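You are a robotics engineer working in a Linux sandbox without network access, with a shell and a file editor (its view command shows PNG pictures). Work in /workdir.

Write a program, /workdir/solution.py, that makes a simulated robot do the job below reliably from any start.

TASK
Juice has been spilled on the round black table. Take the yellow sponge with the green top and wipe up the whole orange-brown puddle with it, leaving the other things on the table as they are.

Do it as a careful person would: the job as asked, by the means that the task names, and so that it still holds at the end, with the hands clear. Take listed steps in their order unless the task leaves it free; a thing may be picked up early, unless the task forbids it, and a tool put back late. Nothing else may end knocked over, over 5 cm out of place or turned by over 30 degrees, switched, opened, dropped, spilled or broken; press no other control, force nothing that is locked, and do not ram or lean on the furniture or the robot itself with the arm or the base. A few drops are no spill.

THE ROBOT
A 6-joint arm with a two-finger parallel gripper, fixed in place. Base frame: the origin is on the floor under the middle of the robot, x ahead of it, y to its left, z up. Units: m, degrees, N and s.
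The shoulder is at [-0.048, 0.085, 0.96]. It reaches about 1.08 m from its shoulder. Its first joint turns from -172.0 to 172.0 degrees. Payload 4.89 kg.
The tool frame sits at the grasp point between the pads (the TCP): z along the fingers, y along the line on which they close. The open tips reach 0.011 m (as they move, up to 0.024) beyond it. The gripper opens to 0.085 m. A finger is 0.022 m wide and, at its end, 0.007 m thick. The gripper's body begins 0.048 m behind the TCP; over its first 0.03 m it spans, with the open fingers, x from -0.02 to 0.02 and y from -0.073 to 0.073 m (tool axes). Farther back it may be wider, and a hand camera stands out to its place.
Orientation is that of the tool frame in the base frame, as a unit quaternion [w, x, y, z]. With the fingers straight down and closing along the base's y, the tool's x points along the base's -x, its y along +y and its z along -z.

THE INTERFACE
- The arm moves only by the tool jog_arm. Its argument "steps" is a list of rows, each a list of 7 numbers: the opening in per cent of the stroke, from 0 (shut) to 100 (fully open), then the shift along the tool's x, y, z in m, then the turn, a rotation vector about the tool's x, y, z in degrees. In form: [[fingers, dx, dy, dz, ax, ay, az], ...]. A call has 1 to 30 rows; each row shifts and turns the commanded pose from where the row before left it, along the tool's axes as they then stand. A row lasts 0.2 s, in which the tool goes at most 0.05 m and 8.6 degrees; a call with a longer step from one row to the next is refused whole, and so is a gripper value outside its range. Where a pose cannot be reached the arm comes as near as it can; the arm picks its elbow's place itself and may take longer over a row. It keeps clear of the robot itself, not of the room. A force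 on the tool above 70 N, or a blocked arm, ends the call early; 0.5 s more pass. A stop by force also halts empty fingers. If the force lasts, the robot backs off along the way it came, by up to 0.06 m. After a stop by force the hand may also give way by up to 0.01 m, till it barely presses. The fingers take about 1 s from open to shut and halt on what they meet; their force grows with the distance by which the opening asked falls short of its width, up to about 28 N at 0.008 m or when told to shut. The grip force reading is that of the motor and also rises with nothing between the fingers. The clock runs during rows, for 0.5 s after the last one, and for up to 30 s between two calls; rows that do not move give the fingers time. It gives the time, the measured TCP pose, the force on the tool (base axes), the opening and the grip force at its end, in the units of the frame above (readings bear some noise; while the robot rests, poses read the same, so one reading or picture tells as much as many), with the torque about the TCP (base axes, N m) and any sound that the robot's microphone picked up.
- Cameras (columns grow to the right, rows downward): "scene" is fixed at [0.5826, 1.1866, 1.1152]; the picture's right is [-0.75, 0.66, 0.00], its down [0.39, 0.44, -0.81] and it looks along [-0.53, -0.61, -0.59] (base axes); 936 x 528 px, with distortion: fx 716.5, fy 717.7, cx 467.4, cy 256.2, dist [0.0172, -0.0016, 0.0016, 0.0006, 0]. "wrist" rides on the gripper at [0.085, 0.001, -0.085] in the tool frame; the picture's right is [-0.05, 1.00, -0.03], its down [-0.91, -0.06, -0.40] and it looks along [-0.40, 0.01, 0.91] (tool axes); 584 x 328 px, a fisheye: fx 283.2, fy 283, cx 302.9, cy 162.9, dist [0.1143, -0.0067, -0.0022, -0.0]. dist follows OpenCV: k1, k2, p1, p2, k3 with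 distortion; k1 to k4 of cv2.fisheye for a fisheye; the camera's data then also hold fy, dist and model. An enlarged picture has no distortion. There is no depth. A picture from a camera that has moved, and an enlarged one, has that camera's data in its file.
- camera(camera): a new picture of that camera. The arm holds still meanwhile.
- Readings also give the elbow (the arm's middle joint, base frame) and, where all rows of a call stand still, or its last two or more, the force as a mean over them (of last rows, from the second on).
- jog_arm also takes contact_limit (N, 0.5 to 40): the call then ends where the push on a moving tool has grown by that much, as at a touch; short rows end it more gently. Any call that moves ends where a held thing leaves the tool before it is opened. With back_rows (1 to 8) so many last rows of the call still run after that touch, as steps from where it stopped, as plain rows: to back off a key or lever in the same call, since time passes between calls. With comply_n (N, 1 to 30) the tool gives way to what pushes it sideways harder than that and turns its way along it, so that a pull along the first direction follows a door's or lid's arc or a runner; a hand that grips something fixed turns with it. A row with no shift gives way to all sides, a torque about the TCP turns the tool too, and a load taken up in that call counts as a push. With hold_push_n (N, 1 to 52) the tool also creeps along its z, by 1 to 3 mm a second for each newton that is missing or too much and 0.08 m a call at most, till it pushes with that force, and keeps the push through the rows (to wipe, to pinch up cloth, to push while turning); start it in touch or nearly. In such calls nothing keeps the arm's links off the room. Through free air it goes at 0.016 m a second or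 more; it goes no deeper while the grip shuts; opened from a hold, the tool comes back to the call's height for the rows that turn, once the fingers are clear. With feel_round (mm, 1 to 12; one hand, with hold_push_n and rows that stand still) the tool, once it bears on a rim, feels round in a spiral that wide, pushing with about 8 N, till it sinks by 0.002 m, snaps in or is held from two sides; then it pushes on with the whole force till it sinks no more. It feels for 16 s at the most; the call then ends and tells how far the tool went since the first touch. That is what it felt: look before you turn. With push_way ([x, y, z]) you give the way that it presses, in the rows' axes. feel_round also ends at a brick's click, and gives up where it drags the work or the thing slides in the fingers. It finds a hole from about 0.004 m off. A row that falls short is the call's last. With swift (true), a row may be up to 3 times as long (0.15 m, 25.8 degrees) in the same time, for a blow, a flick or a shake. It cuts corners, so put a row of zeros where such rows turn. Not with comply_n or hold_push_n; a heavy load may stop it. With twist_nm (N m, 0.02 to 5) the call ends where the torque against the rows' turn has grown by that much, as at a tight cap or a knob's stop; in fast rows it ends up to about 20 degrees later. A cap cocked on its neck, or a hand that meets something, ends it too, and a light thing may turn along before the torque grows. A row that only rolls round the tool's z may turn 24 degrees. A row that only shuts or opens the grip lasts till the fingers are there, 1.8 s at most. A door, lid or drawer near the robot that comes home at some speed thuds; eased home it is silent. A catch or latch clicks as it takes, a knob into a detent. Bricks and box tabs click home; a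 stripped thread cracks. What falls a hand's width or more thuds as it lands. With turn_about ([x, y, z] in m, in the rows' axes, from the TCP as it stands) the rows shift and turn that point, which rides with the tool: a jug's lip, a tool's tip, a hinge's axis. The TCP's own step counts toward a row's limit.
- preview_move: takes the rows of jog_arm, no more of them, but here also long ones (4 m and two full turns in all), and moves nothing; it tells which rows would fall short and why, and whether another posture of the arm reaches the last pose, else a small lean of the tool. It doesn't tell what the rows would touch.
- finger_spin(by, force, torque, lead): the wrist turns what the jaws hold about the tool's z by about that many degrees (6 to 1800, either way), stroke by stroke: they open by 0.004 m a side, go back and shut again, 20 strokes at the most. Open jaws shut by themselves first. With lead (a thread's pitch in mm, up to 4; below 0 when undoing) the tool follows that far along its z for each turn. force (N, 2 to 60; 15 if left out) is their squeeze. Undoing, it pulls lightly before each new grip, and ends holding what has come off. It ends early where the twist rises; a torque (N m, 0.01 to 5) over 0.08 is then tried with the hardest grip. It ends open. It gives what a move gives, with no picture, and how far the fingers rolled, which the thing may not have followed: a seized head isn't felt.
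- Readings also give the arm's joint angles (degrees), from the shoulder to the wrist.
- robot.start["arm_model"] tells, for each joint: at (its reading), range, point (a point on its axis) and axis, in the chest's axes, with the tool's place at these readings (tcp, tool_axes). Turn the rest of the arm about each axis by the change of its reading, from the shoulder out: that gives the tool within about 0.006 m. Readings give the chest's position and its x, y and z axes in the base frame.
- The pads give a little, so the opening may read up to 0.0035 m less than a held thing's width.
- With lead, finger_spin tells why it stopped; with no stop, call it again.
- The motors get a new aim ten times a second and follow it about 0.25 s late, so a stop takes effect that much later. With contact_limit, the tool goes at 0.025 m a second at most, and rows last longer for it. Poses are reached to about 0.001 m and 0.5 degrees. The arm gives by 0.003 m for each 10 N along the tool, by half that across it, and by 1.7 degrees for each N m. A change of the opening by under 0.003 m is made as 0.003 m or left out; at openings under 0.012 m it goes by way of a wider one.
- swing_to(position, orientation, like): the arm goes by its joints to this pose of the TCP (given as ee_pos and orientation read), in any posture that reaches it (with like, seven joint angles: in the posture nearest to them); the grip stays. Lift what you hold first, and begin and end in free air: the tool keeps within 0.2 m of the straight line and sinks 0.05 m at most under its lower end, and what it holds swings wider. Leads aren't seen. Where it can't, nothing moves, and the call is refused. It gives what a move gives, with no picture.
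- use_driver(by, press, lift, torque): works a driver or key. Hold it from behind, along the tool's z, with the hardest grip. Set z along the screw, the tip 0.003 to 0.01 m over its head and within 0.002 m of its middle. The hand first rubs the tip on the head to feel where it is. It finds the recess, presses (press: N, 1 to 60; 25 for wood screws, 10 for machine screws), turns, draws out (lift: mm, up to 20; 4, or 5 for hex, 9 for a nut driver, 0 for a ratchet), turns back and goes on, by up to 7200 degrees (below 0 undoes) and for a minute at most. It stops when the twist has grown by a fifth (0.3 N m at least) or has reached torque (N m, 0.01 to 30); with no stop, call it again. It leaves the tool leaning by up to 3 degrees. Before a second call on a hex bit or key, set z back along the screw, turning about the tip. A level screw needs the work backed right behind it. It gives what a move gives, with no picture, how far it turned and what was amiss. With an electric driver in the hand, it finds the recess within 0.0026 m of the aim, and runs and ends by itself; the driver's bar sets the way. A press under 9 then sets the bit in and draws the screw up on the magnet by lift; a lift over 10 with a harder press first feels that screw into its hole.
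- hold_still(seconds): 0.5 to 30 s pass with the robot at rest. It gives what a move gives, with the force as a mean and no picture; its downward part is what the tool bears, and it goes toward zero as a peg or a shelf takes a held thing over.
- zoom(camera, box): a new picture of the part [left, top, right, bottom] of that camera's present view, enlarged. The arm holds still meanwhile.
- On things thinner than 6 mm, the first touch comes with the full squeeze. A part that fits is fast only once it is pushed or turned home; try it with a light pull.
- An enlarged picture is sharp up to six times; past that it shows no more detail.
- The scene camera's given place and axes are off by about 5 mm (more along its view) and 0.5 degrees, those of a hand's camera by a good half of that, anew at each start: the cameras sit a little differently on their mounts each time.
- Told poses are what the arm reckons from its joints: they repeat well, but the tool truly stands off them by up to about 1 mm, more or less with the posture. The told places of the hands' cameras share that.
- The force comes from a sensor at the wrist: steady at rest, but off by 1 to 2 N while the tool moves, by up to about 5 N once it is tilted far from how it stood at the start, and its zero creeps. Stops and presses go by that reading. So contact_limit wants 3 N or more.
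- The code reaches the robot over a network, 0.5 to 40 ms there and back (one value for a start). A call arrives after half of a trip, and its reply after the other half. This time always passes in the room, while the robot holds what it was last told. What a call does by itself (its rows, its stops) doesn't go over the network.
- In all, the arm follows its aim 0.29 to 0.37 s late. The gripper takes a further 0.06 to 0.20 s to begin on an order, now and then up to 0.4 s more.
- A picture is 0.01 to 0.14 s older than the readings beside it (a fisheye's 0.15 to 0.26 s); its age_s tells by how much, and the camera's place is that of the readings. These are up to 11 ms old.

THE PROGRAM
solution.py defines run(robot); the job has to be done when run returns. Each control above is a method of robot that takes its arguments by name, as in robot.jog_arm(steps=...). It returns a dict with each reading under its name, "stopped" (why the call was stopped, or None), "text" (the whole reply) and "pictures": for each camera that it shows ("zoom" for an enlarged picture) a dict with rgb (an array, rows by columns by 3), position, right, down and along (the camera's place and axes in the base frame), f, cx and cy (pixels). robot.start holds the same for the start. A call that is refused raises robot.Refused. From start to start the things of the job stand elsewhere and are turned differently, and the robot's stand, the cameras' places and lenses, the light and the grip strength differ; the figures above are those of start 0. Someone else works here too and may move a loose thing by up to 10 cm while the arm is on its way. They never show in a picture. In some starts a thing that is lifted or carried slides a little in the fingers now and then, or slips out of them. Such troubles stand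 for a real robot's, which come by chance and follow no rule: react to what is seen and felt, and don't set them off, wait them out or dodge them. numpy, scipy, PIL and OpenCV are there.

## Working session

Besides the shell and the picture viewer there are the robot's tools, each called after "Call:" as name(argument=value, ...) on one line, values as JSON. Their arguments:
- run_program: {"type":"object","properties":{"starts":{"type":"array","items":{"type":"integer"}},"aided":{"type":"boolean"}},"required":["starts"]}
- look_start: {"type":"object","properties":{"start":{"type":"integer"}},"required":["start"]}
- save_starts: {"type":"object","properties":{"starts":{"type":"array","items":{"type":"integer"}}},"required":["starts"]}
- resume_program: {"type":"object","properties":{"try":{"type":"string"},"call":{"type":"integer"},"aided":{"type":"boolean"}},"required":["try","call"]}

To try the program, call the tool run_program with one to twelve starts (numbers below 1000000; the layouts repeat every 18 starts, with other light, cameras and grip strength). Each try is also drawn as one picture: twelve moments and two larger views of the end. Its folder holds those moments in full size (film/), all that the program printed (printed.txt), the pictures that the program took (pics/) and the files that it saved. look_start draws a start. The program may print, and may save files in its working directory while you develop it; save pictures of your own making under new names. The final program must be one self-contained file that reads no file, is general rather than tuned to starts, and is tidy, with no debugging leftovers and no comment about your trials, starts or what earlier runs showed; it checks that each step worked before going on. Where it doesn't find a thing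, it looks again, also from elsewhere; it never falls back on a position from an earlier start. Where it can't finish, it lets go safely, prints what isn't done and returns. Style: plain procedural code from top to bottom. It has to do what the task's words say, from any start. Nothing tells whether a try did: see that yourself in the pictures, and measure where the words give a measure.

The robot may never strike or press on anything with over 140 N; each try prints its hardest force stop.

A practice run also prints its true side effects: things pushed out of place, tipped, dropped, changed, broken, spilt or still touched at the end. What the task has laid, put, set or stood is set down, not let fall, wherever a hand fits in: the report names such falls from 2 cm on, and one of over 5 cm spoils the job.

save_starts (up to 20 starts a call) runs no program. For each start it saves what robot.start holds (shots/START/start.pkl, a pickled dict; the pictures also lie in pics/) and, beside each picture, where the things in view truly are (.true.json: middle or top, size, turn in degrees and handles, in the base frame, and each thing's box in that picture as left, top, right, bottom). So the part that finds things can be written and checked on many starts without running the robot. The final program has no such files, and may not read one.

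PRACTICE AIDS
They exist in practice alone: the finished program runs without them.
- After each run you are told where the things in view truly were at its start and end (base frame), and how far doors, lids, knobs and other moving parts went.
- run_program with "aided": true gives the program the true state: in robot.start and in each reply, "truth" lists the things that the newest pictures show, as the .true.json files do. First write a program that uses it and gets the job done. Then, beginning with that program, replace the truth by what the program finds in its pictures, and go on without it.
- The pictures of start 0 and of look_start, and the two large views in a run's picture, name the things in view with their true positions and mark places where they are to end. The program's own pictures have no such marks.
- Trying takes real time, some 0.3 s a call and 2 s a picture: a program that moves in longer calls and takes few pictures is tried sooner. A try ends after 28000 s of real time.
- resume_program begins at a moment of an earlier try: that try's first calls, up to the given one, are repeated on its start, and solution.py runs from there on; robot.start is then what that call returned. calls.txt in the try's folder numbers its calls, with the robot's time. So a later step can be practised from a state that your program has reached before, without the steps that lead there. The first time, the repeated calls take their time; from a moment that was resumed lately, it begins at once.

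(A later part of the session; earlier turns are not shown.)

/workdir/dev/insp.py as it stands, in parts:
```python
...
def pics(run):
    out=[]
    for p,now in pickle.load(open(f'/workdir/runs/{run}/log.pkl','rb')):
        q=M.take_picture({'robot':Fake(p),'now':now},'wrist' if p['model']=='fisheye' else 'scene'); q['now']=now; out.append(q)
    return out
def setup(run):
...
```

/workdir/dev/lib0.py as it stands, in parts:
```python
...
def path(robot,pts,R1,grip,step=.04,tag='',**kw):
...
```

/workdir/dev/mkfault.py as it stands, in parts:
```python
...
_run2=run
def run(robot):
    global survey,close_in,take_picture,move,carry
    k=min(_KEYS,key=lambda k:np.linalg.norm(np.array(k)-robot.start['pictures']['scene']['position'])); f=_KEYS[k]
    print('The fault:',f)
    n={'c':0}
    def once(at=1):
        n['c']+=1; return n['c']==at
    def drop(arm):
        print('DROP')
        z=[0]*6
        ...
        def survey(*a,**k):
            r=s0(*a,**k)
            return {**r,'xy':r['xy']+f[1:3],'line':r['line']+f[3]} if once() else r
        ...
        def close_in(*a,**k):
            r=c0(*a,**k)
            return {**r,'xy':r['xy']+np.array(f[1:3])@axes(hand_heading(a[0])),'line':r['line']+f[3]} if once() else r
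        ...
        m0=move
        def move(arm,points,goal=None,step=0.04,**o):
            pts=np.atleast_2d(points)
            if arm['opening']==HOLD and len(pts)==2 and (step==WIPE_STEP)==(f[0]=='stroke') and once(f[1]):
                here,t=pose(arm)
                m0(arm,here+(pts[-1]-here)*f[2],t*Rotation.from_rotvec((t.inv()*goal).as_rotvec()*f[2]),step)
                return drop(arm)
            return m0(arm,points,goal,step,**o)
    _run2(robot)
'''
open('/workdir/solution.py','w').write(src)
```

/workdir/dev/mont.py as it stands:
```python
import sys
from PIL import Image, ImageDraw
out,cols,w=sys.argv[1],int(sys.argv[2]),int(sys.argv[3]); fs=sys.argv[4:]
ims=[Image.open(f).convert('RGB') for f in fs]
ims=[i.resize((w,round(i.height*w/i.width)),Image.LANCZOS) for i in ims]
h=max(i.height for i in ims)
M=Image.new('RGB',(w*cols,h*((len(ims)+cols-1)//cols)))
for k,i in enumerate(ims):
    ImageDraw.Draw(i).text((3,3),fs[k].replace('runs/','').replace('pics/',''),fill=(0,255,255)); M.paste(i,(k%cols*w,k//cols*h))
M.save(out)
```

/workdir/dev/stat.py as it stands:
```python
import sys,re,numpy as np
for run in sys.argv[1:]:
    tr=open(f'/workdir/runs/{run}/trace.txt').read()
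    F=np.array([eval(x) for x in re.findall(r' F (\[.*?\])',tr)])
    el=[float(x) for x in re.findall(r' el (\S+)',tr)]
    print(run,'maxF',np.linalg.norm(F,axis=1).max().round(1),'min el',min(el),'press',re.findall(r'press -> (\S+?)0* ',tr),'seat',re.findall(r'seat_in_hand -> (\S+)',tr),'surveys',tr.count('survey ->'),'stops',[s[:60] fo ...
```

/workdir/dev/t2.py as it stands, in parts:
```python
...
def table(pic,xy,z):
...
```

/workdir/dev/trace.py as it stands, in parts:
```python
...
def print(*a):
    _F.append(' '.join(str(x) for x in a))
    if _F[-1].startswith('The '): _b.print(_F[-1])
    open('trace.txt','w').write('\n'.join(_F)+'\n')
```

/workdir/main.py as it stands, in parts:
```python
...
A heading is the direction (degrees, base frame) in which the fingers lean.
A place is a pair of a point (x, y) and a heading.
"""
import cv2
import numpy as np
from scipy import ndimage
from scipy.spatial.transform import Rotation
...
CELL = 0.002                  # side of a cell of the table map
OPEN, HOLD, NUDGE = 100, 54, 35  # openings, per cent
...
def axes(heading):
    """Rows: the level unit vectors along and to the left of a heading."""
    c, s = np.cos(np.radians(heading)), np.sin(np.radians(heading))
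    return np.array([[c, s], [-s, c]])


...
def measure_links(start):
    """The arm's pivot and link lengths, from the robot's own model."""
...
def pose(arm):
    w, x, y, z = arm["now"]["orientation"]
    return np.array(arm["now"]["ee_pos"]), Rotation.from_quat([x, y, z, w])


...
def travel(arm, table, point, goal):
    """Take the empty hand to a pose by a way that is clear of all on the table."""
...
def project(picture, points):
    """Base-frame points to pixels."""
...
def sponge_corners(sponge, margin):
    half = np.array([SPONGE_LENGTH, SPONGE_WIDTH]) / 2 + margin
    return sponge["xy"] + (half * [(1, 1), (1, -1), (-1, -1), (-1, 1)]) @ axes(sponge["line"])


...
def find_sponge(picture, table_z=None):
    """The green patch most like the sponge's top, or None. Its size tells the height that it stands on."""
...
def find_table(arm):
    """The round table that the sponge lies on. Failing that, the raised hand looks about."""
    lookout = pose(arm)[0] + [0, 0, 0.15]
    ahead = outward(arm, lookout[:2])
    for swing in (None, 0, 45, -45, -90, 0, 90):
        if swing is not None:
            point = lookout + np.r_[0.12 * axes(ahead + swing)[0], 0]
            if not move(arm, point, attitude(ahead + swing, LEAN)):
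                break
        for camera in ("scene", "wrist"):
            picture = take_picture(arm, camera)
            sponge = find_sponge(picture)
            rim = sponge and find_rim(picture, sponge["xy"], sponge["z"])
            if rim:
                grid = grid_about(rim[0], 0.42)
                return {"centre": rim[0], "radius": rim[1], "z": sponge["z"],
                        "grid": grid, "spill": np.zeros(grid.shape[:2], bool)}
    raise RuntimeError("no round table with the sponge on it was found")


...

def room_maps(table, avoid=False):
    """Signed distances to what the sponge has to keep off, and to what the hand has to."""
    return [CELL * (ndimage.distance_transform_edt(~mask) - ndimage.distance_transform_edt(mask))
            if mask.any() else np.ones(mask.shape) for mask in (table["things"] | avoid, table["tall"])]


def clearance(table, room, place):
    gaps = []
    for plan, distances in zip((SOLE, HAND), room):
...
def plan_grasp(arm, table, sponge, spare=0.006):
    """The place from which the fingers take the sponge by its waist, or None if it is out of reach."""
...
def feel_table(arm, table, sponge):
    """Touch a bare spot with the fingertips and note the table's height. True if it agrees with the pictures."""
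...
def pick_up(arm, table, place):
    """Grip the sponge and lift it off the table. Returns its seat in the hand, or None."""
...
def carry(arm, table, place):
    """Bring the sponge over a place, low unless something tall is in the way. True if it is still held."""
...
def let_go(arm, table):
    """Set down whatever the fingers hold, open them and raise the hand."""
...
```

```bash
cd /workdir && sed -n 470,740p main.py; python3 -m pyflakes main.py 2>&1 | head; awk 'length>120' main.py
```

```text
        gaps.append(distances[rows, columns].min())
    return min(gaps)


def free_place(arm, table, wish, avoid, gap, turns=(0,), spare=0.006):
    """The free and reachable place on the table that is nearest to the wished one."""
    room = room_maps(table, avoid)
    ticks = np.arange(-50, 51) * 0.005
    changes = np.stack(np.meshgrid(ticks, ticks, turns), -1).reshape(-1, 3)
    for change in changes[np.argsort(np.linalg.norm(changes * [1, 1, 0.001], axis=1))]:
        place = wish[0] + change[:2], wish[1] + change[2]
        if (on_table(table, place[0], 0.045) and clearance(table, room, place) > gap
                and in_reach(arm, place, table["z"] + GRIP_HEIGHT, spare=spare)):
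            return place
    raise RuntimeError("there is no free place on the table")


def plan_grasp(arm, table, sponge, spare=0.006):
    """The place from which the fingers take the sponge by its waist, or None if it is out of reach."""
    out = outward(arm, sponge["xy"])
    off = (nearest_way(sponge["line"], hand_heading(arm)) - out + 180) % 360 - 180
    places = []
    for angle in (off, off - np.copysign(180, off)):
        for short, skew in ((0, 0), (0.006, 6)):
            place = sponge["xy"] - short * axes(out + angle)[0], out + angle - np.clip(angle, -skew, skew)
            if abs(angle) < 115 and in_reach(arm, place, table["z"] + GRIP_HEIGHT, spare=spare):
                places.append(place)
    room = room_maps(table)[1:] * 2
    return max(places, key=lambda place: min(clearance(table, room, place), 0.02), default=None)


def plan_strokes(arm, table, dirty):
    """A heading, and lanes across it (pairs of ends) along which the sponge sweeps all the dirty area."""
    points = table["grid"][dirty]
    room = room_maps(table)
    plans = []
    for margin in (0.022, 0.014, 0.006):
        for turn in (0, 15, -15, 30, -30, 45, -45, 60, -60):
            heading = outward(arm, points.mean(0)) + turn
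            local = points @ axes(heading).T
            middle = (local.min(0) + local.max(0)) / 2
            half = np.maximum(np.ptp(local, axis=0) / 2 + margin - [SPONGE_LENGTH / 2, 0.005], [0.005, 0.03])
            offsets = np.linspace(-half[0], half[0], int(2 * half[0] / 0.06) + 2)
            lanes = (middle + [[(u, -half[1]), (u, half[1])] for u in offsets]) @ axes(heading)
            spots = np.linspace(lanes[:, 0], lanes[:, 1], 7).reshape(-1, 2)
            if all(on_table(table, xy, 0.015) and in_reach(arm, (xy, heading), table["z"] + GRIP_HEIGHT)
                   for xy in spots):
                plans.append((min(0.012, *(clearance(table, room, (xy, heading)) for xy in spots)), heading, lanes))
    gap, heading, lanes = max(plans, key=lambda plan: plan[0], default=(-np.inf, None, None))
    if gap < -0.01:
        raise RuntimeError("the juice is out of reach or hemmed in by other things")
    return heading, lanes


# ------------------------------------------------------------------- steps

def feel_table(arm, table, sponge):
    """Touch a bare spot with the fingertips and note the table's height. True if it agrees with the pictures."""
    wish = table["centre"], outward(arm, table["centre"])
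    taken = table["juice"] | table["spill"] | covered_by(table, sponge)
    xy, heading = free_place(arm, table, wish, taken, 0.012, spare=0.02)
    travel(arm, table, np.r_[xy, table["seen_z"] + 0.065], attitude(heading, LEAN))
    touched = not move_to_height(arm, table["seen_z"] - 0.01, step=0.0027, contact_limit=4)
    here, turned = pose(arm)
    z = here[2] + turned.apply([0.011, 0, 0.011])[2]
    move_to_height(arm, here[2] + 0.03, step=0.015)
    if not touched or abs(z - table["seen_z"]) > 0.02:
        return False
    table["z"] = z
    return True


def press(arm, force, unloaded, first, lowest):
    """Sink to a first height, then in small steps till the hand bears with this force. Returns the force reached."""
    z = first
    for _ in range(12):
        move_to_height(arm, z, step=0.005)
        load, z = arm["now"]["wrist_force"][2] - unloaded, pose(arm)[0][2]
        if load > force - 0.7 or z < lowest + 0.001:
            break
        z = max(lowest, z - np.clip((force - load) / 800, 0.0015, 0.005))
    return load


def look_at_sponge(arm, table, place):
    travel(arm, table, np.r_[place[0] - 0.03 * axes(place[1])[0], table["z"] + 0.12], attitude(place[1], LEAN))
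    return find_sponge(take_picture(arm, "wrist"), table["seen_z"])


def draw_nearer(arm, table, sponge):
    """Slide a sponge that is too far out to be gripped into reach, with the fingertips on its far half.

    Each pull is shorter than the way that would tip the sponge over.
    """
    set_opening(arm, NUDGE)
    top, bite, before = table["z"] + SPONGE_HEIGHT, 0.018, None
    for _ in range(8):
        out = outward(arm, sponge["xy"])
        sponge = look_at_sponge(arm, table, (sponge["xy"], out))
        if sponge is None or plan_grasp(arm, table, sponge, spare=0.018):
            break
        if before is not None and np.linalg.norm(sponge["xy"] - before) < 0.01:
            bite = min(bite + 0.005, 0.03)
        before = sponge["xy"]
        goal, _ = free_place(arm, table, (before, nearest_way(sponge["line"], out)), table["juice"], 0.005, spare=0.03)
        pull = 0.03 * axes(bearing(goal - before))[0]
        spots = [before + reach * axes(out)[0] for reach in np.linspace(bite, 0, 7)]
        spots = [xy for xy in spots if in_reach(arm, (xy, out), top + 0.017, NUDGE_LEAN, 0.002)]
        if not spots:
            raise RuntimeError("the sponge is out of reach")
        move(arm, np.r_[spots[0], top + 0.04], attitude(out, NUDGE_LEAN), step=0.02)
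        if press(arm, 4, arm["now"]["wrist_force"][2], top + 0.023, top + 0.01) > 1.5:
            move(arm, pose(arm)[0] + np.r_[pull, 0], step=0.005)
        move_to_height(arm, top + 0.07, step=0.01)
    set_opening(arm, OPEN)


def close_in(arm, table, sponge):
    """Look at the sponge from near by and from just above. Returns it as last seen, or None if it has gone."""
    place = plan_grasp(arm, table, sponge)
    if place is None:
        return sponge
    seen = look_at_sponge(arm, table, place)
    if not same_pose(seen, sponge):
        return None
    if not move(arm, np.r_[place[0], table["z"] + 0.075], attitude(place[1], LEAN), step=0.02):
        return None
    last = find_sponge(take_picture(arm, "wrist"), table["seen_z"])
    return last if same_pose(last, seen) else None


def seat_in_hand(arm):
    """How far the held sponge's near end shows behind the TCP, or None if the fingers hold no sponge."""
    if not holding(arm):
        return None
    here, behind = pose(arm)[0], np.arange(0, 0.1, 0.001)
    strip = here[:2] + np.dstack(np.meshgrid(-behind, np.linspace(-0.01, 0.01, 21))) @ axes(hand_heading(arm))
    green = greenness(top_view(take_picture(arm, "wrist"), strip, here[2])[0]).mean(0)
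    return behind[green > green.max() / 2].max() if green.max() > TRULY_GREEN else None


def pick_up(arm, table, place):
    """Grip the sponge and lift it off the table. Returns its seat in the hand, or None."""
    xy, goal = place[0], attitude(place[1], LEAN)
    for _ in range(3):
        move(arm, np.r_[xy, table["z"] + 0.06], goal, step=0.015)
        unloaded = np.array(arm["now"]["wrist_torque"])
        if move(arm, np.r_[xy, table["z"] + GRIP_HEIGHT], goal, step=0.004, contact_limit=3):
            set_opening(arm, HOLD)
            move_to_height(arm, table["z"] + CARRY_HEIGHT, step=0.008)
            seat = seat_in_hand(arm)
            return seat if seat and 0.035 < seat < 0.08 else None
        # A finger came down on the sponge: the torque tells to which side to step.
        along, left = axes(place[1])
        xy = xy + 0.008 * left * np.sign((arm["now"]["wrist_torque"] - unloaded)[:2] @ along)
        move_to_height(arm, table["z"] + 0.06, step=0.015)
    return None


def carry(arm, table, place):
    """Bring the sponge over a place, low unless something tall is in the way. True if it is still held."""
    here = pose(arm)[0]
    turn = (hand_heading(arm) - place[1] + 180) % 360 - 180
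    room = room_maps(table)[1:] * 2
    way = zip(np.linspace(here[:2], place[0], 15), np.linspace(place[1] + turn, place[1], 15))
    gaps = [clearance(table, room, passed) for passed in way]
    low = table["z"] + CARRY_HEIGHT
    level = low if min(gaps) >= min(0.015, gaps[0], gaps[-1]) else table["z"] + CLEAR_HEIGHT
    return (move_to_height(arm, level, step=0.012)
            and move(arm, [np.r_[place[0], level], np.r_[place[0], low]], attitude(place[1], LEAN), step=0.02)
            and holding(arm))


def wipe(arm, table, dirty, seat):
    """Rub the sponge over the dirty area. True if it bore on the table and kept its seat throughout."""
    heading, lanes = plan_strokes(arm, table, dirty)
    if not carry(arm, table, (lanes[0][0], heading)):
        return False
    unloaded, lowest = arm["now"]["wrist_force"][2], table["z"] + LOWEST_HEIGHT
    load = press(arm, WIPE_FORCE, unloaded, table["z"] + TOUCH_HEIGHT, lowest)
    z = pose(arm)[0][2]
    for stroke, lane in enumerate(list(lanes) * PASSES):
        if load < 1.5 or not holding(arm):
            return False
        z = max(lowest, z + np.clip((load - WIPE_FORCE) / 2500, -0.002, 0.002))
        ends = lane[::-1] if stroke % 2 else lane
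        if not move(arm, np.c_[ends, [z, z]], attitude(heading, LEAN), step=WIPE_STEP):
            return False
        load = arm["now"]["wrist_force"][2] - unloaded
    move_to_height(arm, table["z"] + CARRY_HEIGHT, step=0.008)
    seat_after = seat_in_hand(arm)
    return seat_after is not None and abs(seat_after - seat) < 0.015


def let_go(arm, table):
    """Set down whatever the fingers hold, open them and raise the hand."""
    if holding(arm):
        move_to_height(arm, table["z"] + CARRY_HEIGHT, step=0.015)
        press(arm, 3, arm["now"]["wrist_force"][2], table["z"] + TOUCH_HEIGHT, table["z"] + GRIP_HEIGHT)
    set_opening(arm, OPEN)
    move_to_height(arm, max(pose(arm)[0][2], table["z"] + CLEAR_HEIGHT), step=0.02)


def clean_table(arm, table):
    """Wipe till no juice shows. Whenever a step fails, go on from a fresh look at the table."""
    sponge = survey(arm, table, want_puddle=True)
    table["spill"] = dirty = whole_puddle(table, sponge)
    wiped, home = False, None
    for attempt in range(ATTEMPTS):
        if attempt:
            sponge = survey(arm, table)
            dirty = dirty | (table["juice"] & grow(table["spill"], 35))
        sponge = feel_table(arm, table, sponge) and close_in(arm, table, sponge)
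        if not sponge:
            continue
        place = plan_grasp(arm, table, sponge)
        lying = sponge["xy"], nearest_way(sponge["line"], place[1] if place else outward(arm, sponge["xy"]))
        if place is None:
            home = home or lying
            draw_nearer(arm, table, sponge)
            continue

        seat = pick_up(arm, table, place)
        back_home = False
        if seat:
            home = home or lying
            wiped = wiped or wipe(arm, table, dirty, seat)
            rest = free_place(arm, table, home, table["spill"], -0.003, turns=(0, 10, -10, 20, -20))
            back_home = holding(arm) and carry(arm, table, rest)
        let_go(arm, table)

        if wiped and back_home:
            dirty = juice_left(arm, table)
            if not dirty.any():
                return
            wiped = False
    raise RuntimeError("the sponge is not back in its place" if wiped else "juice is left on the table")


def run(robot):
    arm = {"robot": robot, "now": robot.start, "opening": OPEN, "links": measure_links(robot.start)}
    table = None
    try:
        table = find_table(arm)
        clean_table(arm, table)
        print("The juice is wiped up and the sponge is back on the table.")
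    except (RuntimeError, robot.Refused) as trouble:
        if table:
            let_go(arm, table)
        print(f"The wiping is not finished: {trouble}.")
python3.13: No module named pyflakes
```

```bash
cd /workdir && python3 - <<'E'
s=open('main.py').read()
def rep(a,b,n=1):
    global s
    assert s.count(a)==n,(a,s.count(a))
    s=s.replace(a,b)
rep('''A place is a pair of a point (x, y) and a heading.
''','''A place is a pair of a point (x, y) and a heading.
The table's "z" is its height for the arm; "seen_z" is the height at which the
wrist camera, with its mounting error, sees it. Its "juice", "spill", "things"
and "tall" are masks over its "grid" of points.
''')
rep('''def room_maps(table, avoid=False):
    """Signed distances to what the sponge has to keep off, and to what the hand has to."""
    return [CELL * (ndimage.distance_transform_edt(~mask) - ndimage.distance_transform_edt(mask))
            if mask.any() else np.ones(mask.shape) for mask in (table["things"] | avoid, table["tall"])]


def clearance(table, room, place):
''','''def room_maps(table, keep_off):
    """Signed distances to what the sponge has to keep off, and to the tall things, which the hand has to."""
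    return [CELL * (ndimage.distance_transform_edt(~mask) - ndimage.distance_transform_edt(mask))
            if mask.any() else np.ones(mask.shape) for mask in (keep_off, table["tall"])]


def clearance(table, room, place):
    """The smallest gap that the sponge and the hand have at a place."""
''')
rep('room = room_maps(table, avoid)','room = room_maps(table, table["things"] | avoid)')
rep('room = room_maps(table)[1:] * 2','room = room_maps(table, table["tall"])',2)
rep('room = room_maps(table)\n','room = room_maps(table, table["things"])\n')
rep('''    """The round table that the sponge lies on. Failing that, the raised hand looks about."""''','''    """The round table that the sponge lies on. If no camera shows it, the raised hand looks about."""''')
open('main.py','w').write(s)
E
ls runs/010_start14/film runs/010_start11/film; python3 dev/mont.py pics/z.png 4 480 runs/010_start14/film/*.png
```

```text
runs/010_start11/film:
00_0s.png
01_15s.png
02_32s.png
03_51s.png
04_68s.png
05_85s.png
06_103s.png
07_121s.png
08_145s.png
09_175s.png
10_207s.png
11_242s.png

runs/010_start14/film:
00_0s.png
01_15s.png
02_33s.png
03_51s.png
04_70s.png
05_88s.png
06_113s.png
07_135s.png
08_161s.png
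09_192s.png
10_231s.png
11_258s.png
```

View /workdir/pics/z.png

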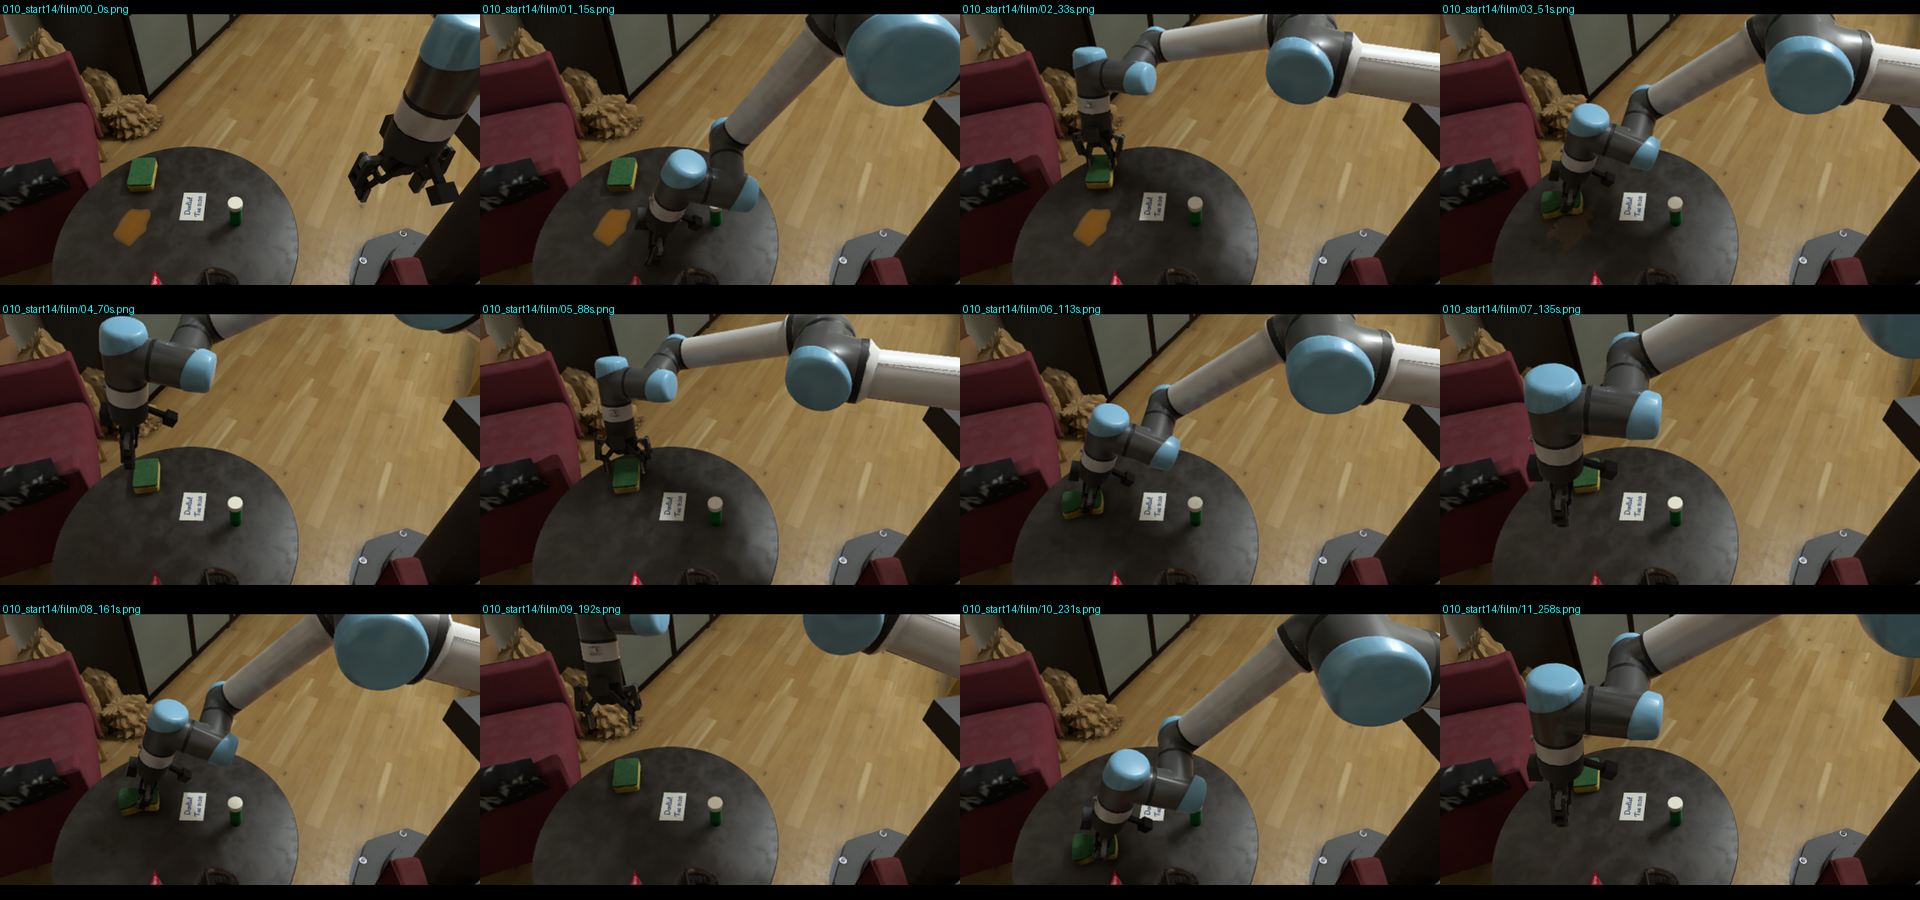

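```bash
cd /workdir && cat main.py dev/trace.py > solution.py && cat > dev/home.py <<'E'
import sys,re; sys.path.insert(0,'/workdir/dev')
from insp import *
T=[]
for n in (2,4,11,13,14,15):
    run=f'010_start{n}'; p=[p for p in pics(run) if p['now']['grasp_force']>1.5][-1]
    v=[float(x) for x in re.findall(r'-?\d+\.\d*',re.findall(r'free_place -> (.*)',open(f'runs/{run}/trace.txt').read())[-1])]
    im=np.clip(p['rgb']*1.6,0,255).astype(np.uint8); z=p['now']['ee_pos'][2]-.05
    cv2.polylines(im,[M.project(p,np.c_[M.sponge_corners({'xy':np.array(v[:2]),'line':v[2]},0),[z]*4]).astype(np.int32)],True,(0,255,255)); T.append(im)
Image.fromarray(np.vstack([np.hstack(T[:3]),np.hstack(T[3:])])).save('pics/home.png')
E
python3 dev/home.py
```

```text
(no output)
```

View /workdir/pics/home.png

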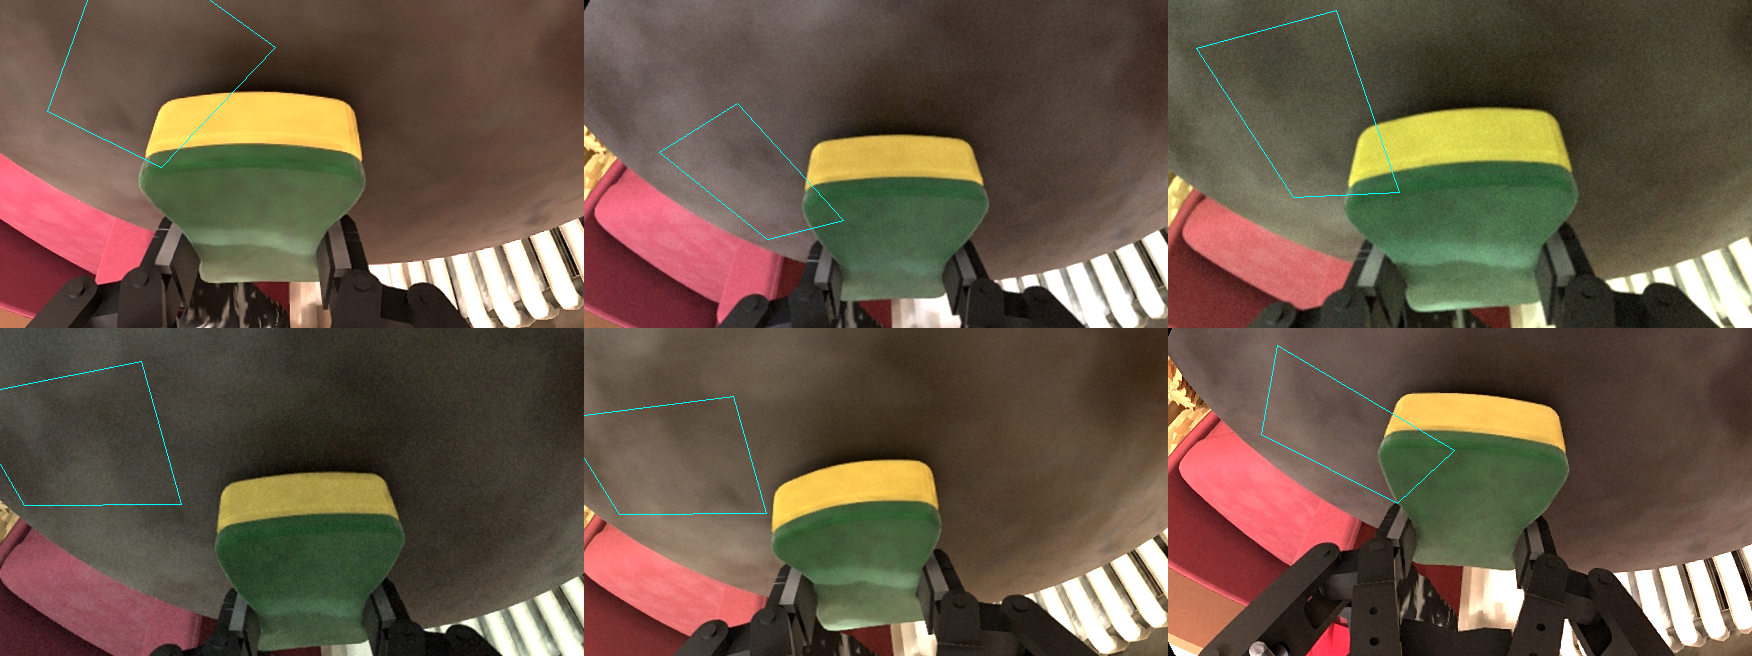

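Call:
run_program(starts=[251,279,237,256,223,213,231,249,212,217,271,225])

```text
start 251: the program ran to its end; ended at 116 s after 47 calls; force stops 0; side effects: none; picture: runs/018_start251/film.png
truly, at the start (base frame, m): sponge middle [0.334, 0.815, 0.558]; drinking glass middle [-0.081, 0.721, 0.604], turned -36.0 degrees; tube cap middle [0.116, 0.619, 0.62], turned -26.0 degrees; vitamin tube middle [0.116, 0.619, 0.582], turned -26.0 degrees
truly, at the end (base frame, m): sponge middle [0.334, 0.815, 0.558]; sweet bag middle [-0.032, 0.835, 0.596], turned -21.0 degrees; tube cap middle [0.116, 0.619, 0.62], turned -26.0 degrees; appointment card middle [0.196, 0.708, 0.542], turned -21.0 degrees; felt fox middle [-0.058, 0.906, 0.582], turned -16.0 degrees; vitamin tube middle [0.116, 0.619, 0.582], turned -26.0 degrees; drinking glass middle [-0.081, 0.721, 0.604], turned -36.0 degrees; round table middle [0.134, 0.758, 0.266], turned -16.0 degrees
The juice is wiped up and the sponge is back on the table.

start 279: the program ran to its end; ended at 120 s after 51 calls; force stops 0; side effects: none; picture: runs/018_start279/film.png
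truly, at the start (base frame, m): sponge middle [0.288, 0.802, 0.568]; tube cap middle [0.09, 0.673, 0.63], turned -21.0 degrees; vitamin tube middle [0.09, 0.673, 0.593], turned -21.0 degrees; appointment card middle [0.163, 0.769, 0.552], turned -16.0 degrees
truly, at the end (base frame, m): sponge middle [0.289, 0.799, 0.568]; tube cap middle [0.09, 0.673, 0.63], turned -21.0 degrees; drinking glass middle [-0.115, 0.758, 0.615], turned -31.0 degrees; vitamin tube middle [0.09, 0.673, 0.593], turned -21.0 degrees; sweet bag middle [-0.075, 0.876, 0.607], turned -16.0 degrees; appointment card middle [0.163, 0.769, 0.552], turned -16.0 degrees; felt fox middle [-0.108, 0.945, 0.593], turned -11.0 degrees
The juice is wiped up and the sponge is back on the table.

start 237: the program ran to its end; ended at 116 s after 47 calls; force stops 0; side effects: none; picture: runs/018_start237/film.png
truly, at the start (base frame, m): sponge middle [0.381, 0.855, 0.557]; tube cap middle [0.157, 0.626, 0.619], turned -25.0 degrees; vitamin tube middle [0.157, 0.626, 0.581], turned -25.0 degrees; drinking glass middle [-0.041, 0.727, 0.603], turned -35.0 degrees; appointment card middle [0.237, 0.716, 0.541], turned -20.0 degrees; sweet bag middle [0.008, 0.842, 0.595], turned -20.0 degrees
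truly, at the end (base frame, m): sponge middle [0.383, 0.852, 0.557]; sweet bag middle [0.008, 0.842, 0.595], turned -20.0 degrees; felt fox middle [-0.019, 0.913, 0.581], turned -15.0 degrees; appointment card middle [0.237, 0.716, 0.541], turned -20.0 degrees; tube cap middle [0.157, 0.626, 0.619], turned -25.0 degrees; vitamin tube middle [0.157, 0.626, 0.581], turned -25.0 degrees; drinking glass middle [-0.041, 0.727, 0.603], turned -35.0 degrees; round table middle [0.174, 0.766, 0.265], turned -15.0 degrees
The juice is wiped up and the sponge is back on the table.

start 256: the program ran to its end; ended at 111 s after 46 calls; force stops 0; side effects: none; picture: runs/018_start256/film.png
truly, at the start (base frame, m): sponge middle [0.474, 0.852, 0.566]; tube cap middle [0.228, 0.637, 0.628], turned -32.0 degrees; vitamin tube middle [0.228, 0.637, 0.591], turned -32.0 degrees; drinking glass middle [0.043, 0.76, 0.612], turned -42.0 degrees; appointment card middle [0.318, 0.717, 0.55], turned -27.0 degrees; sweet bag middle [0.105, 0.868, 0.605], turned -27.0 degrees; round table middle [0.261, 0.774, 0.275], turned -22.0 degrees
truly, at the end (base frame, m): sponge middle [0.473, 0.851, 0.566]; sweet bag middle [0.105, 0.868, 0.605], turned -27.0 degrees; felt fox middle [0.086, 0.941, 0.591], turned -22.0 degrees; appointment card middle [0.318, 0.717, 0.55], turned -27.0 degrees; tube cap middle [0.228, 0.637, 0.628], turned -32.0 degrees; vitamin tube middle [0.228, 0.637, 0.591], turned -32.0 degrees; drinking glass middle [0.043, 0.76, 0.612], turned -42.0 degrees; round table middle [0.261, 0.774, 0.275], turned -22.0 degrees; black dish middle [-0.113, 1.066, 0.73], turned -7.0 degrees
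The juice is wiped up and the sponge is back on the table.

start 223: the program ran to its end; ended at 112 s after 47 calls; force stops 0; side effects: none; picture: runs/018_start223/film.png
truly, at the start (base frame, m): sponge middle [0.384, 0.881, 0.572]; tube cap middle [0.167, 0.64, 0.634], turned -23.0 degrees; vitamin tube middle [0.167, 0.64, 0.597], turned -23.0 degrees; appointment card middle [0.244, 0.733, 0.556], turned -18.0 degrees; drinking glass middle [-0.034, 0.734, 0.619], turned -33.0 degrees
truly, at the end (base frame, m): sponge middle [0.383, 0.882, 0.572]; sweet bag middle [0.011, 0.85, 0.611], turned -18.0 degrees; felt fox middle [-0.018, 0.92, 0.597], turned -13.0 degrees; appointment card middle [0.244, 0.733, 0.556], turned -18.0 degrees; tube cap middle [0.167, 0.64, 0.634], turned -23.0 degrees; drinking glass middle [-0.034, 0.734, 0.619], turned -33.0 degrees; vitamin tube middle [0.167, 0.64, 0.597], turned -23.0 degrees; round table middle [0.179, 0.78, 0.281], turned -13.0 degrees
The juice is wiped up and the sponge is back on the table.

start 213: the program ran to its end; ended at 180 s after 82 calls; force stops 0; side effects: none; picture: runs/018_start213/film.png
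truly, at the start (base frame, m): sponge middle [0.243, 0.954, 0.574]; tube cap middle [0.058, 0.668, 0.636], turned -20.0 degrees; vitamin tube middle [0.058, 0.668, 0.599], turned -20.0 degrees; appointment card middle [0.128, 0.765, 0.558], turned -15.0 degrees; drinking glass middle [-0.15, 0.748, 0.621], turned -30.0 degrees; sweet bag middle [-0.113, 0.867, 0.613], turned -15.0 degrees; round table middle [0.06, 0.809, 0.283], turned -10.0 degrees
truly, at the end (base frame, m): sponge middle [0.229, 0.928, 0.574]; sweet bag middle [-0.113, 0.867, 0.613], turned -15.0 degrees; felt fox middle [-0.147, 0.934, 0.599], turned -10.0 degrees; appointment card middle [0.128, 0.765, 0.558], turned -15.0 degrees; tube cap middle [0.058, 0.668, 0.636], turned -20.0 degrees; vitamin tube middle [0.058, 0.668, 0.599], turned -20.0 degrees; drinking glass middle [-0.15, 0.748, 0.621], turned -30.0 degrees; round table middle [0.06, 0.809, 0.283], turned -10.0 degrees
The juice is wiped up and the sponge is back on the table.

start 231: the program ran to its end; ended at 186 s after 91 calls; force stops 0; side effects: none; picture: runs/018_start231/film.png
truly, at the start (base frame, m): sponge middle [0.243, 0.954, 0.57]; tube cap middle [0.058, 0.668, 0.632], turned -19.0 degrees; vitamin tube middle [0.058, 0.668, 0.595], turned -19.0 degrees; drinking glass middle [-0.15, 0.748, 0.617], turned -29.0 degrees
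truly, at the end (base frame, m): sponge middle [0.241, 0.923, 0.57]; sweet bag middle [-0.113, 0.866, 0.609], turned -14.0 degrees; felt fox middle [-0.147, 0.934, 0.595], turned -9.0 degrees; appointment card middle [0.128, 0.765, 0.554], turned -14.0 degrees; tube cap middle [0.058, 0.668, 0.632], turned -19.0 degrees; drinking glass middle [-0.15, 0.748, 0.617], turned -29.0 degrees; vitamin tube middle [0.058, 0.668, 0.595], turned -19.0 degrees; round table middle [0.06, 0.809, 0.279], turned -9.0 degrees
The juice is wiped up and the sponge is back on the table.

start 249: the program ran to its end; ended at 190 s after 93 calls; force stops 0; side effects: none; picture: runs/018_start249/film.png
truly, at the start (base frame, m): sponge middle [0.243, 0.954, 0.569]
truly, at the end (base frame, m): sponge middle [0.241, 0.923, 0.569]; sweet bag middle [-0.113, 0.866, 0.608], turned -14.0 degrees; felt fox middle [-0.147, 0.934, 0.594], turned -9.0 degrees; appointment card middle [0.128, 0.765, 0.553], turned -14.0 degrees; tube cap middle [0.058, 0.668, 0.631], turned -19.0 degrees; vitamin tube middle [0.058, 0.668, 0.594], turned -19.0 degrees; drinking glass middle [-0.15, 0.748, 0.616], turned -29.0 degrees; round table middle [0.06, 0.809, 0.278], turned -9.0 degrees
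The juice is wiped up and the sponge is back on the table.

start 212: the program ran to its end; ended at 121 s after 48 calls; force stops 0; side effects: none; picture: runs/018_start212/film.png
truly, at the start (base frame, m): sponge middle [0.287, 0.873, 0.566]
truly, at the end (base frame, m): sponge middle [0.287, 0.872, 0.566]; sweet bag middle [-0.077, 0.846, 0.604], turned -13.0 degrees; felt fox middle [-0.113, 0.912, 0.59], turned -8.0 degrees; appointment card middle [0.166, 0.75, 0.55], turned -13.0 degrees; tube cap middle [0.098, 0.651, 0.628], turned -18.0 degrees; drinking glass middle [-0.111, 0.726, 0.612], turned -28.0 degrees; vitamin tube middle [0.098, 0.651, 0.59], turned -18.0 degrees; round table middle [0.096, 0.792, 0.274], turned -8.0 degrees
The juice is wiped up and the sponge is back on the table.

start 217: the program ran to its end; ended at 117 s after 48 calls; force stops 0; side effects: none; picture: runs/018_start217/film.png
truly, at the start (base frame, m): sponge middle [0.214, 0.943, 0.571]; tube cap middle [0.037, 0.645, 0.633], turned -20.0 degrees; vitamin tube middle [0.037, 0.645, 0.596], turned -20.0 degrees; appointment card middle [0.107, 0.742, 0.555], turned -15.0 degrees
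truly, at the end (base frame, m): sponge middle [0.214, 0.942, 0.571]; sweet bag middle [-0.133, 0.844, 0.61], turned -15.0 degrees; appointment card middle [0.107, 0.742, 0.555], turned -15.0 degrees; tube cap middle [0.037, 0.645, 0.633], turned -20.0 degrees; felt fox middle [-0.167, 0.912, 0.596], turned -10.0 degrees; vitamin tube middle [0.037, 0.645, 0.596], turned -20.0 degrees; drinking glass middle [-0.17, 0.726, 0.617], turned -30.0 degrees; round table middle [0.04, 0.786, 0.28], turned -10.0 degrees
The juice is wiped up and the sponge is back on the table.

start 271: the program ran to its end; ended at 115 s after 47 calls; force stops 0; side effects: none; picture: runs/018_start271/film.png
truly, at the start (base frame, m): sponge middle [0.214, 0.943, 0.559]; tube cap middle [0.037, 0.645, 0.62], turned -20.0 degrees; appointment card middle [0.108, 0.742, 0.543], turned -15.0 degrees
truly, at the end (base frame, m): sponge middle [0.216, 0.942, 0.559]; sweet bag middle [-0.133, 0.844, 0.597], turned -15.0 degrees; felt fox middle [-0.167, 0.912, 0.583], turned -10.0 degrees; appointment card middle [0.108, 0.742, 0.543], turned -15.0 degrees; tube cap middle [0.037, 0.645, 0.62], turned -20.0 degrees; vitamin tube middle [0.037, 0.645, 0.583], turned -20.0 degrees; drinking glass middle [-0.17, 0.726, 0.605], turned -30.0 degrees; round table middle [0.04, 0.786, 0.267], turned -10.0 degrees
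The juice is wiped up and the sponge is back on the table.

start 225: the program ran to its end; ended at 125 s after 51 calls; force stops 0; side effects: none; picture: runs/018_start225/film.png
truly, at the start (base frame, m): sponge middle [0.288, 0.802, 0.558]
truly, at the end (base frame, m): sponge middle [0.288, 0.799, 0.558]; tube cap middle [0.091, 0.673, 0.62], turned -21.0 degrees; drinking glass middle [-0.115, 0.759, 0.604], turned -31.0 degrees; vitamin tube middle [0.091, 0.673, 0.583], turned -21.0 degrees; sweet bag middle [-0.075, 0.876, 0.597], turned -16.0 degrees; felt fox middle [-0.108, 0.945, 0.583], turned -11.0 degrees; appointment card middle [0.163, 0.769, 0.542], turned -16.0 degrees
The juice is wiped up and the sponge is back on the table.
```

```bash
cd /workdir && python3 dev/stat.py $(ls runs | grep 018); cat > dev/drag.py <<'E'
import sys,re; sys.path.insert(0,'/workdir/dev')
from insp import *
for run in sys.argv[1:]:
    P,T,spill,ins=setup(run); tr=open(f'runs/{run}/trace.txt').read()
    z=float(re.search(r'feel_table.* z:(\S+), seen',tr).group(1))
    print('==',run,z)
    for p in P[3:]:
        if abs(p['now']['ee_pos'][2]-z-.12)>.01: break
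        s=M.find_sponge(p,T['seen_z']); print('  seen',s and (s['xy'].round(4),round(float(s['line']),1),round(float(s['z']),4),round(float(s['misfit']),2)))
    L=tr.split('draw_nearer')[0].split('\n')
    for i,l in enumerate(L):
        if l.startswith('press'): print(L[i-1][:90],'\n',L[i+1][1:90])
E
python3 dev/drag.py 018_start213 018_start231 018_start249 011_start51 011_start33 010_start15
```

```text
018_start212 maxF 7.4 min el 18.7 press ['4.9', '3.4'] seat ['0.0570', '0.0570'] surveys 1 stops [] dz [] []
018_start213 maxF 6.9 min el 15.7 press ['3.7', '3.7', '5.5', '3.1'] seat ['0.0580', '0.0580'] surveys 2 stops ['the force on the tool changed by as much as was asked; the c'] dz [] []
018_start217 maxF 6.6 min el 32.5 press ['5.7', '3.1'] seat ['0.0570', '0.0570'] surveys 1 stops [] dz [] []
018_start223 maxF 7.1 min el 32.2 press ['5.4', '2.5'] seat ['0.0560', '0.0570'] surveys 1 stops [] dz [] []
018_start225 maxF 7.3 min el 30.2 press ['5.2', '3.3'] seat ['0.0620', '0.0620'] surveys 2 stops [] dz [] []
018_start231 maxF 7.1 min el 14.7 press ['3.6', '3.6', '3.5', '6.2', '2.3'] seat ['0.0590', '0.0580'] surveys 2 stops ['the force on the tool changed by as much as was asked; the c'] dz [] []
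018_start237 maxF 8.4 min el 44.1 press ['5.1', '3.3'] seat ['0.0580', '0.0570'] surveys 1 stops [] dz [] []
018_start249 maxF 6.8 min el 15.9 press ['3.5', '4.', '4.3', '6.1', '2.7'] seat ['0.0630', '0.0630'] surveys 2 stops ['the force on the tool changed by as much as was asked; the c'] dz [] []
018_start251 maxF 6.9 min el 54.9 press ['5.1', '2.3'] seat ['0.0540', '0.0530'] surveys 1 stops [] dz [] []
018_start256 maxF 7.4 min el 32.8 press ['4.9', '2.5'] seat ['0.0600', '0.0590'] surveys 1 stops [] dz [] []
018_start271 maxF 7.9 min el 29.4 press ['5.7', '2.5'] seat ['0.0570', '0.0570'] surveys 1 stops [] dz [] []
018_start279 maxF 8.4 min el 35.8 press ['5.9', '2.9'] seat ['0.0600', '0.0600'] surveys 2 stops [] dz [] []Traceback (most recent call last):
  File "/workdir/dev/drag.py", line 5, in <module>
    z=float(re.search(r'feel_table.* z:(\S+), seen',tr).group(1))
            ^^^^^^^^^^^^^^^^^^^^^^^^^^^^^^^^^^^^^^^^^^^^^^^^^
AttributeError: 'NoneType' object has no attribute 'group'
```

```bash
cd /workdir && sed -i 's/z:(\\S+), seen/z:(\\S+),.* seen/' dev/drag.py dev/stat.py && python3 dev/drag.py 018_start213 018_start231 018_start249 011_start51 011_start33 010_start15
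```

```text
== 018_start213 0.5578
  seen (array([0.2436, 0.9576]), -18.6, 0.5535, 0.05)
  seen (array([0.2347, 0.9314]), -20.1, 0.5521, 0.01)
  seen (array([0.2208, 0.9037]), -24.7, 0.5524, 0.01)
   jog 33.1 [0.2468, 0.9754, 0.6059] F [0.2, 1.1, 4.4] T [0.07, 0.02, -0.06] w 0.0296 g 0. 
   jog 35.7 [0.2389, 0.9478, 0.6056] F [1.9, 4.2, 5.2] T [0.04, 0.13, -0.01] w 0.0296 g 0.
   jog 49.4 [0.2379, 0.9492, 0.6062] F [0.6, 1.8, 3.8] T [-0.02, 0.05, -0.03] w 0.0296 g 0 
   jog 51.9 [0.2269, 0.9222, 0.6066] F [1.3, 4.0, 4.0] T [0.01, 0.04, -0.07] w 0.0296 g 0.
== 018_start231 0.5549
  seen (array([0.2396, 0.9575]), -18.6, 0.5529, 0.06)
  seen (array([0.2321, 0.9335]), -17.7, 0.5497, 0.01)
  seen (array([0.2283, 0.9037]), -21.7, 0.5496, 0.02)
  seen (array([0.2089, 0.8792]), -26.3, 0.5492, 0.01)
   jog 30.3 [0.2426, 0.9756, 0.6054] F [0.3, -1.0, 4.0] T [0.17, 0.08, 0.07] w 0.0297 g 0. 
   jog 32.7 [0.2341, 0.9481, 0.6055] F [1.1, 0.8, 4.4] T [0.19, 0.06, 0.03] w 0.0297 g 0.0
   jog 45.6 [0.2353, 0.9525, 0.6049] F [0.6, -1.1, 3.7] T [0.17, 0.08, 0.06] w 0.0297 g 0. 
   jog 47.8 [0.2337, 0.923, 0.6048] F [0.5, 1.1, 3.4] T [0.18, 0.1, 0.04] w 0.0297 g 0.1 e
   jog 60.7 [0.2319, 0.9225, 0.6042] F [0.7, -0.9, 3.8] T [0.19, 0.09, 0.08] w 0.0297 g 0. 
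   jog 63.1 [0.2146, 0.8981, 0.6043] F [2.1, 0.2, 3.7] T [0.26, 0.07, 0.06] w 0.0297 g 0.1
== 018_start249 0.5523
  seen (array([0.2437, 0.9547]), -18.9, 0.5467, 0.04)
  seen (array([0.2384, 0.9289]), -19.4, 0.5438, 0.02)
  seen (array([0.2345, 0.901 ]), -21.1, 0.5439, 0.01)
  seen (array([0.2249, 0.8716]), -27.7, 0.5441, 0.01)
   jog 31.8 [0.2473, 0.9723, 0.6019] F [-0.3, 1.7, 3.6] T [-0.1, -0.06, -0.06] w 0.0305 g  
   jog 34.0 [0.242, 0.9436, 0.6029] F [0.5, 3.9, 3.8] T [-0.13, 0.03, -0.01] w 0.0305 g 0.
   jog 47.2 [0.2418, 0.947, 0.6013] F [1.0, 2.1, 4.1] T [-0.2, 0.11, 0.06] w 0.0305 g 0.5  
   jog 49.7 [0.2387, 0.9179, 0.6019] F [1.2, 4.5, 4.9] T [-0.22, 0.13, 0.02] w 0.0305 g 0.
   jog 64.1 [0.2385, 0.9182, 0.6003] F [-0.1, 3.7, 4.8] T [-0.28, -0.03, -0.06] w 0.0305 g 
   jog 66.4 [0.2323, 0.8898, 0.6009] F [1.4, 4.3, 4.8] T [-0.13, 0.1, 0.02] w 0.0305 g 0.1
== 011_start51 0.5475
  seen (array([0.2451, 0.9586]), -18.8, 0.5344, 0.02)
  seen (array([0.233 , 0.9312]), -18.9, 0.536, 0.01)
  seen (array([0.2212, 0.9022]), -25.6, 0.5362, 0.01)
   jog 31.5 [0.2488, 0.9771, 0.596] F [0.8, 1.5, 5.0] T [-0.17, 0.1, 0.05] w 0.0299 g 0.2  
   jog 33.9 [0.2375, 0.9499, 0.5961] F [1.4, 3.4, 5.6] T [-0.19, 0.06, 0.01] w 0.0299 g 0.
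   jog 48.5 [0.2364, 0.9496, 0.5956] F [0.5, 1.3, 5.2] T [-0.13, 0.05, 0.03] w 0.0299 g 0. 
   jog 50.7 [0.2287, 0.9211, 0.5962] F [1.2, 3.8, 5.8] T [-0.19, 0.06, -0.02] w 0.0299 g 0
== 011_start33 0.5467
  seen (array([0.2398, 0.9503]), -18.5, 0.5486, 0.03)
  seen (array([0.2324, 0.9232]), -18.4, 0.5476, 0.01)
  seen (array([0.2295, 0.8942]), -18.3, 0.5474, 0.01)
   jog 30.3 [0.2432, 0.9692, 0.5982] F [1.0, 1.4, 2.7] T [-0.11, 0.13, 0.02] w 0.03 g 0.2  
   jog 32.8 [0.2359, 0.9404, 0.5982] F [1.3, 4.5, 2.6] T [-0.12, 0.11, -0.04] w 0.03 g 0.0
   jog 45.1 [0.2361, 0.9412, 0.598] F [1.1, 1.5, 3.0] T [-0.11, 0.12, 0.04] w 0.03 g 0.7 e 
   jog 47.6 [0.233, 0.9117, 0.5986] F [1.4, 3.7, 2.1] T [-0.05, 0.12, 0.01] w 0.03 g 0.1 e
== 010_start15 0.5562
  seen (array([0.2459, 0.9612]), -18.9, 0.545, 0.04)
  seen (array([0.2382, 0.9334]), -19.4, 0.5444, 0.0)
  seen (array([0.228 , 0.9054]), -20.4, 0.5441, 0.0)
  seen (array([0.2161, 0.8787]), -21.8, 0.5441, 0.01)
   jog 31.2 [0.2494, 0.9793, 0.6025] F [-0.4, 1.2, 3.2] T [0.11, -0.11, -0.07] w 0.0304 g  
   jog 33.4 [0.2423, 0.9501, 0.6032] F [0.5, 3.0, 3.0] T [0.16, -0.08, -0.04] w 0.0304 g 0
   jog 47.9 [0.2421, 0.9512, 0.6039] F [-0.5, 1.3, 2.8] T [0.05, -0.09, -0.06] w 0.0304 g  
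   jog 50.1 [0.2321, 0.9236, 0.6043] F [0.8, 3.0, 3.0] T [0.05, -0.04, -0.06] w 0.0304 g 0
   jog 64.6 [0.2314, 0.9228, 0.6036] F [-0.1, 0.7, 2.7] T [0.17, -0.06, -0.06] w 0.0304 g  
   jog 67.0 [0.2208, 0.896, 0.6042] F [0.6, 2.7, 2.9] T [0.16, -0.1, -0.08] w 0.0304 g 0.1
```

```bash
cd /workdir && python3 - <<'E'
s=open('dev/mkfault.py').read()
s=s.replace("global survey,close_in,take_picture,move,carry","global survey,close_in,take_picture,move,carry,plan_strokes,find_sponge_on")
s=s.replace("    _run2(robot)\n'''",'''    if f[0]=='miss':
        p0=plan_strokes
        def plan_strokes(*a):
            h,l=p0(*a)
            return (h,l+np.array(f[1:3])@axes(h)) if once() else (h,l)
    if f[0]=='lost':
        find_sponge_on=lambda *a:None
    if f[0]=='place':
        arm={"robot":robot,"now":robot.start,"opening":OPEN,"links":measure_links(robot.start)}; p0,t0=pose(arm)
        T=find_table(arm); s=survey(arm,T); feel_table(arm,T,s); s=close_in(arm,T,s); pl=plan_grasp(arm,T,s); pick_up(arm,T,pl)
        carry(arm,T,(pl[0]+f[1:3],f[3])); let_go(arm,T); travel(arm,T,p0,t0); print('PLACED')
        class R:
            start={**robot.start,**{k:arm['now'][k] for k in('ee_pos','orientation','wrist_force','grasp_force')}}
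            def __getattr__(s,k): return getattr(robot,k)
        return _run2(R())
    _run2(robot)
\'\'\'''')
open('dev/mkfault.py','w').write(s)
E
python3 dev/mkfault.py '{"18":["miss",-0.035,0],"19":["miss",0.035,0],"21":["miss",0,-0.06],"23":["place",-0.1,0.02,83],"20":["place",-0.08,0.06,40],"27":["place",-0.09,-0.035,70],"34":["place",-0.07,-0.07,60],"25":["place",0.025,0.0,70],"29":["lost"],"31":["stroke",1,0.6],"36":["stroke",1,1.0],"37":["place",-0.09,0.02,110]}'
```

```text
(no output)
```

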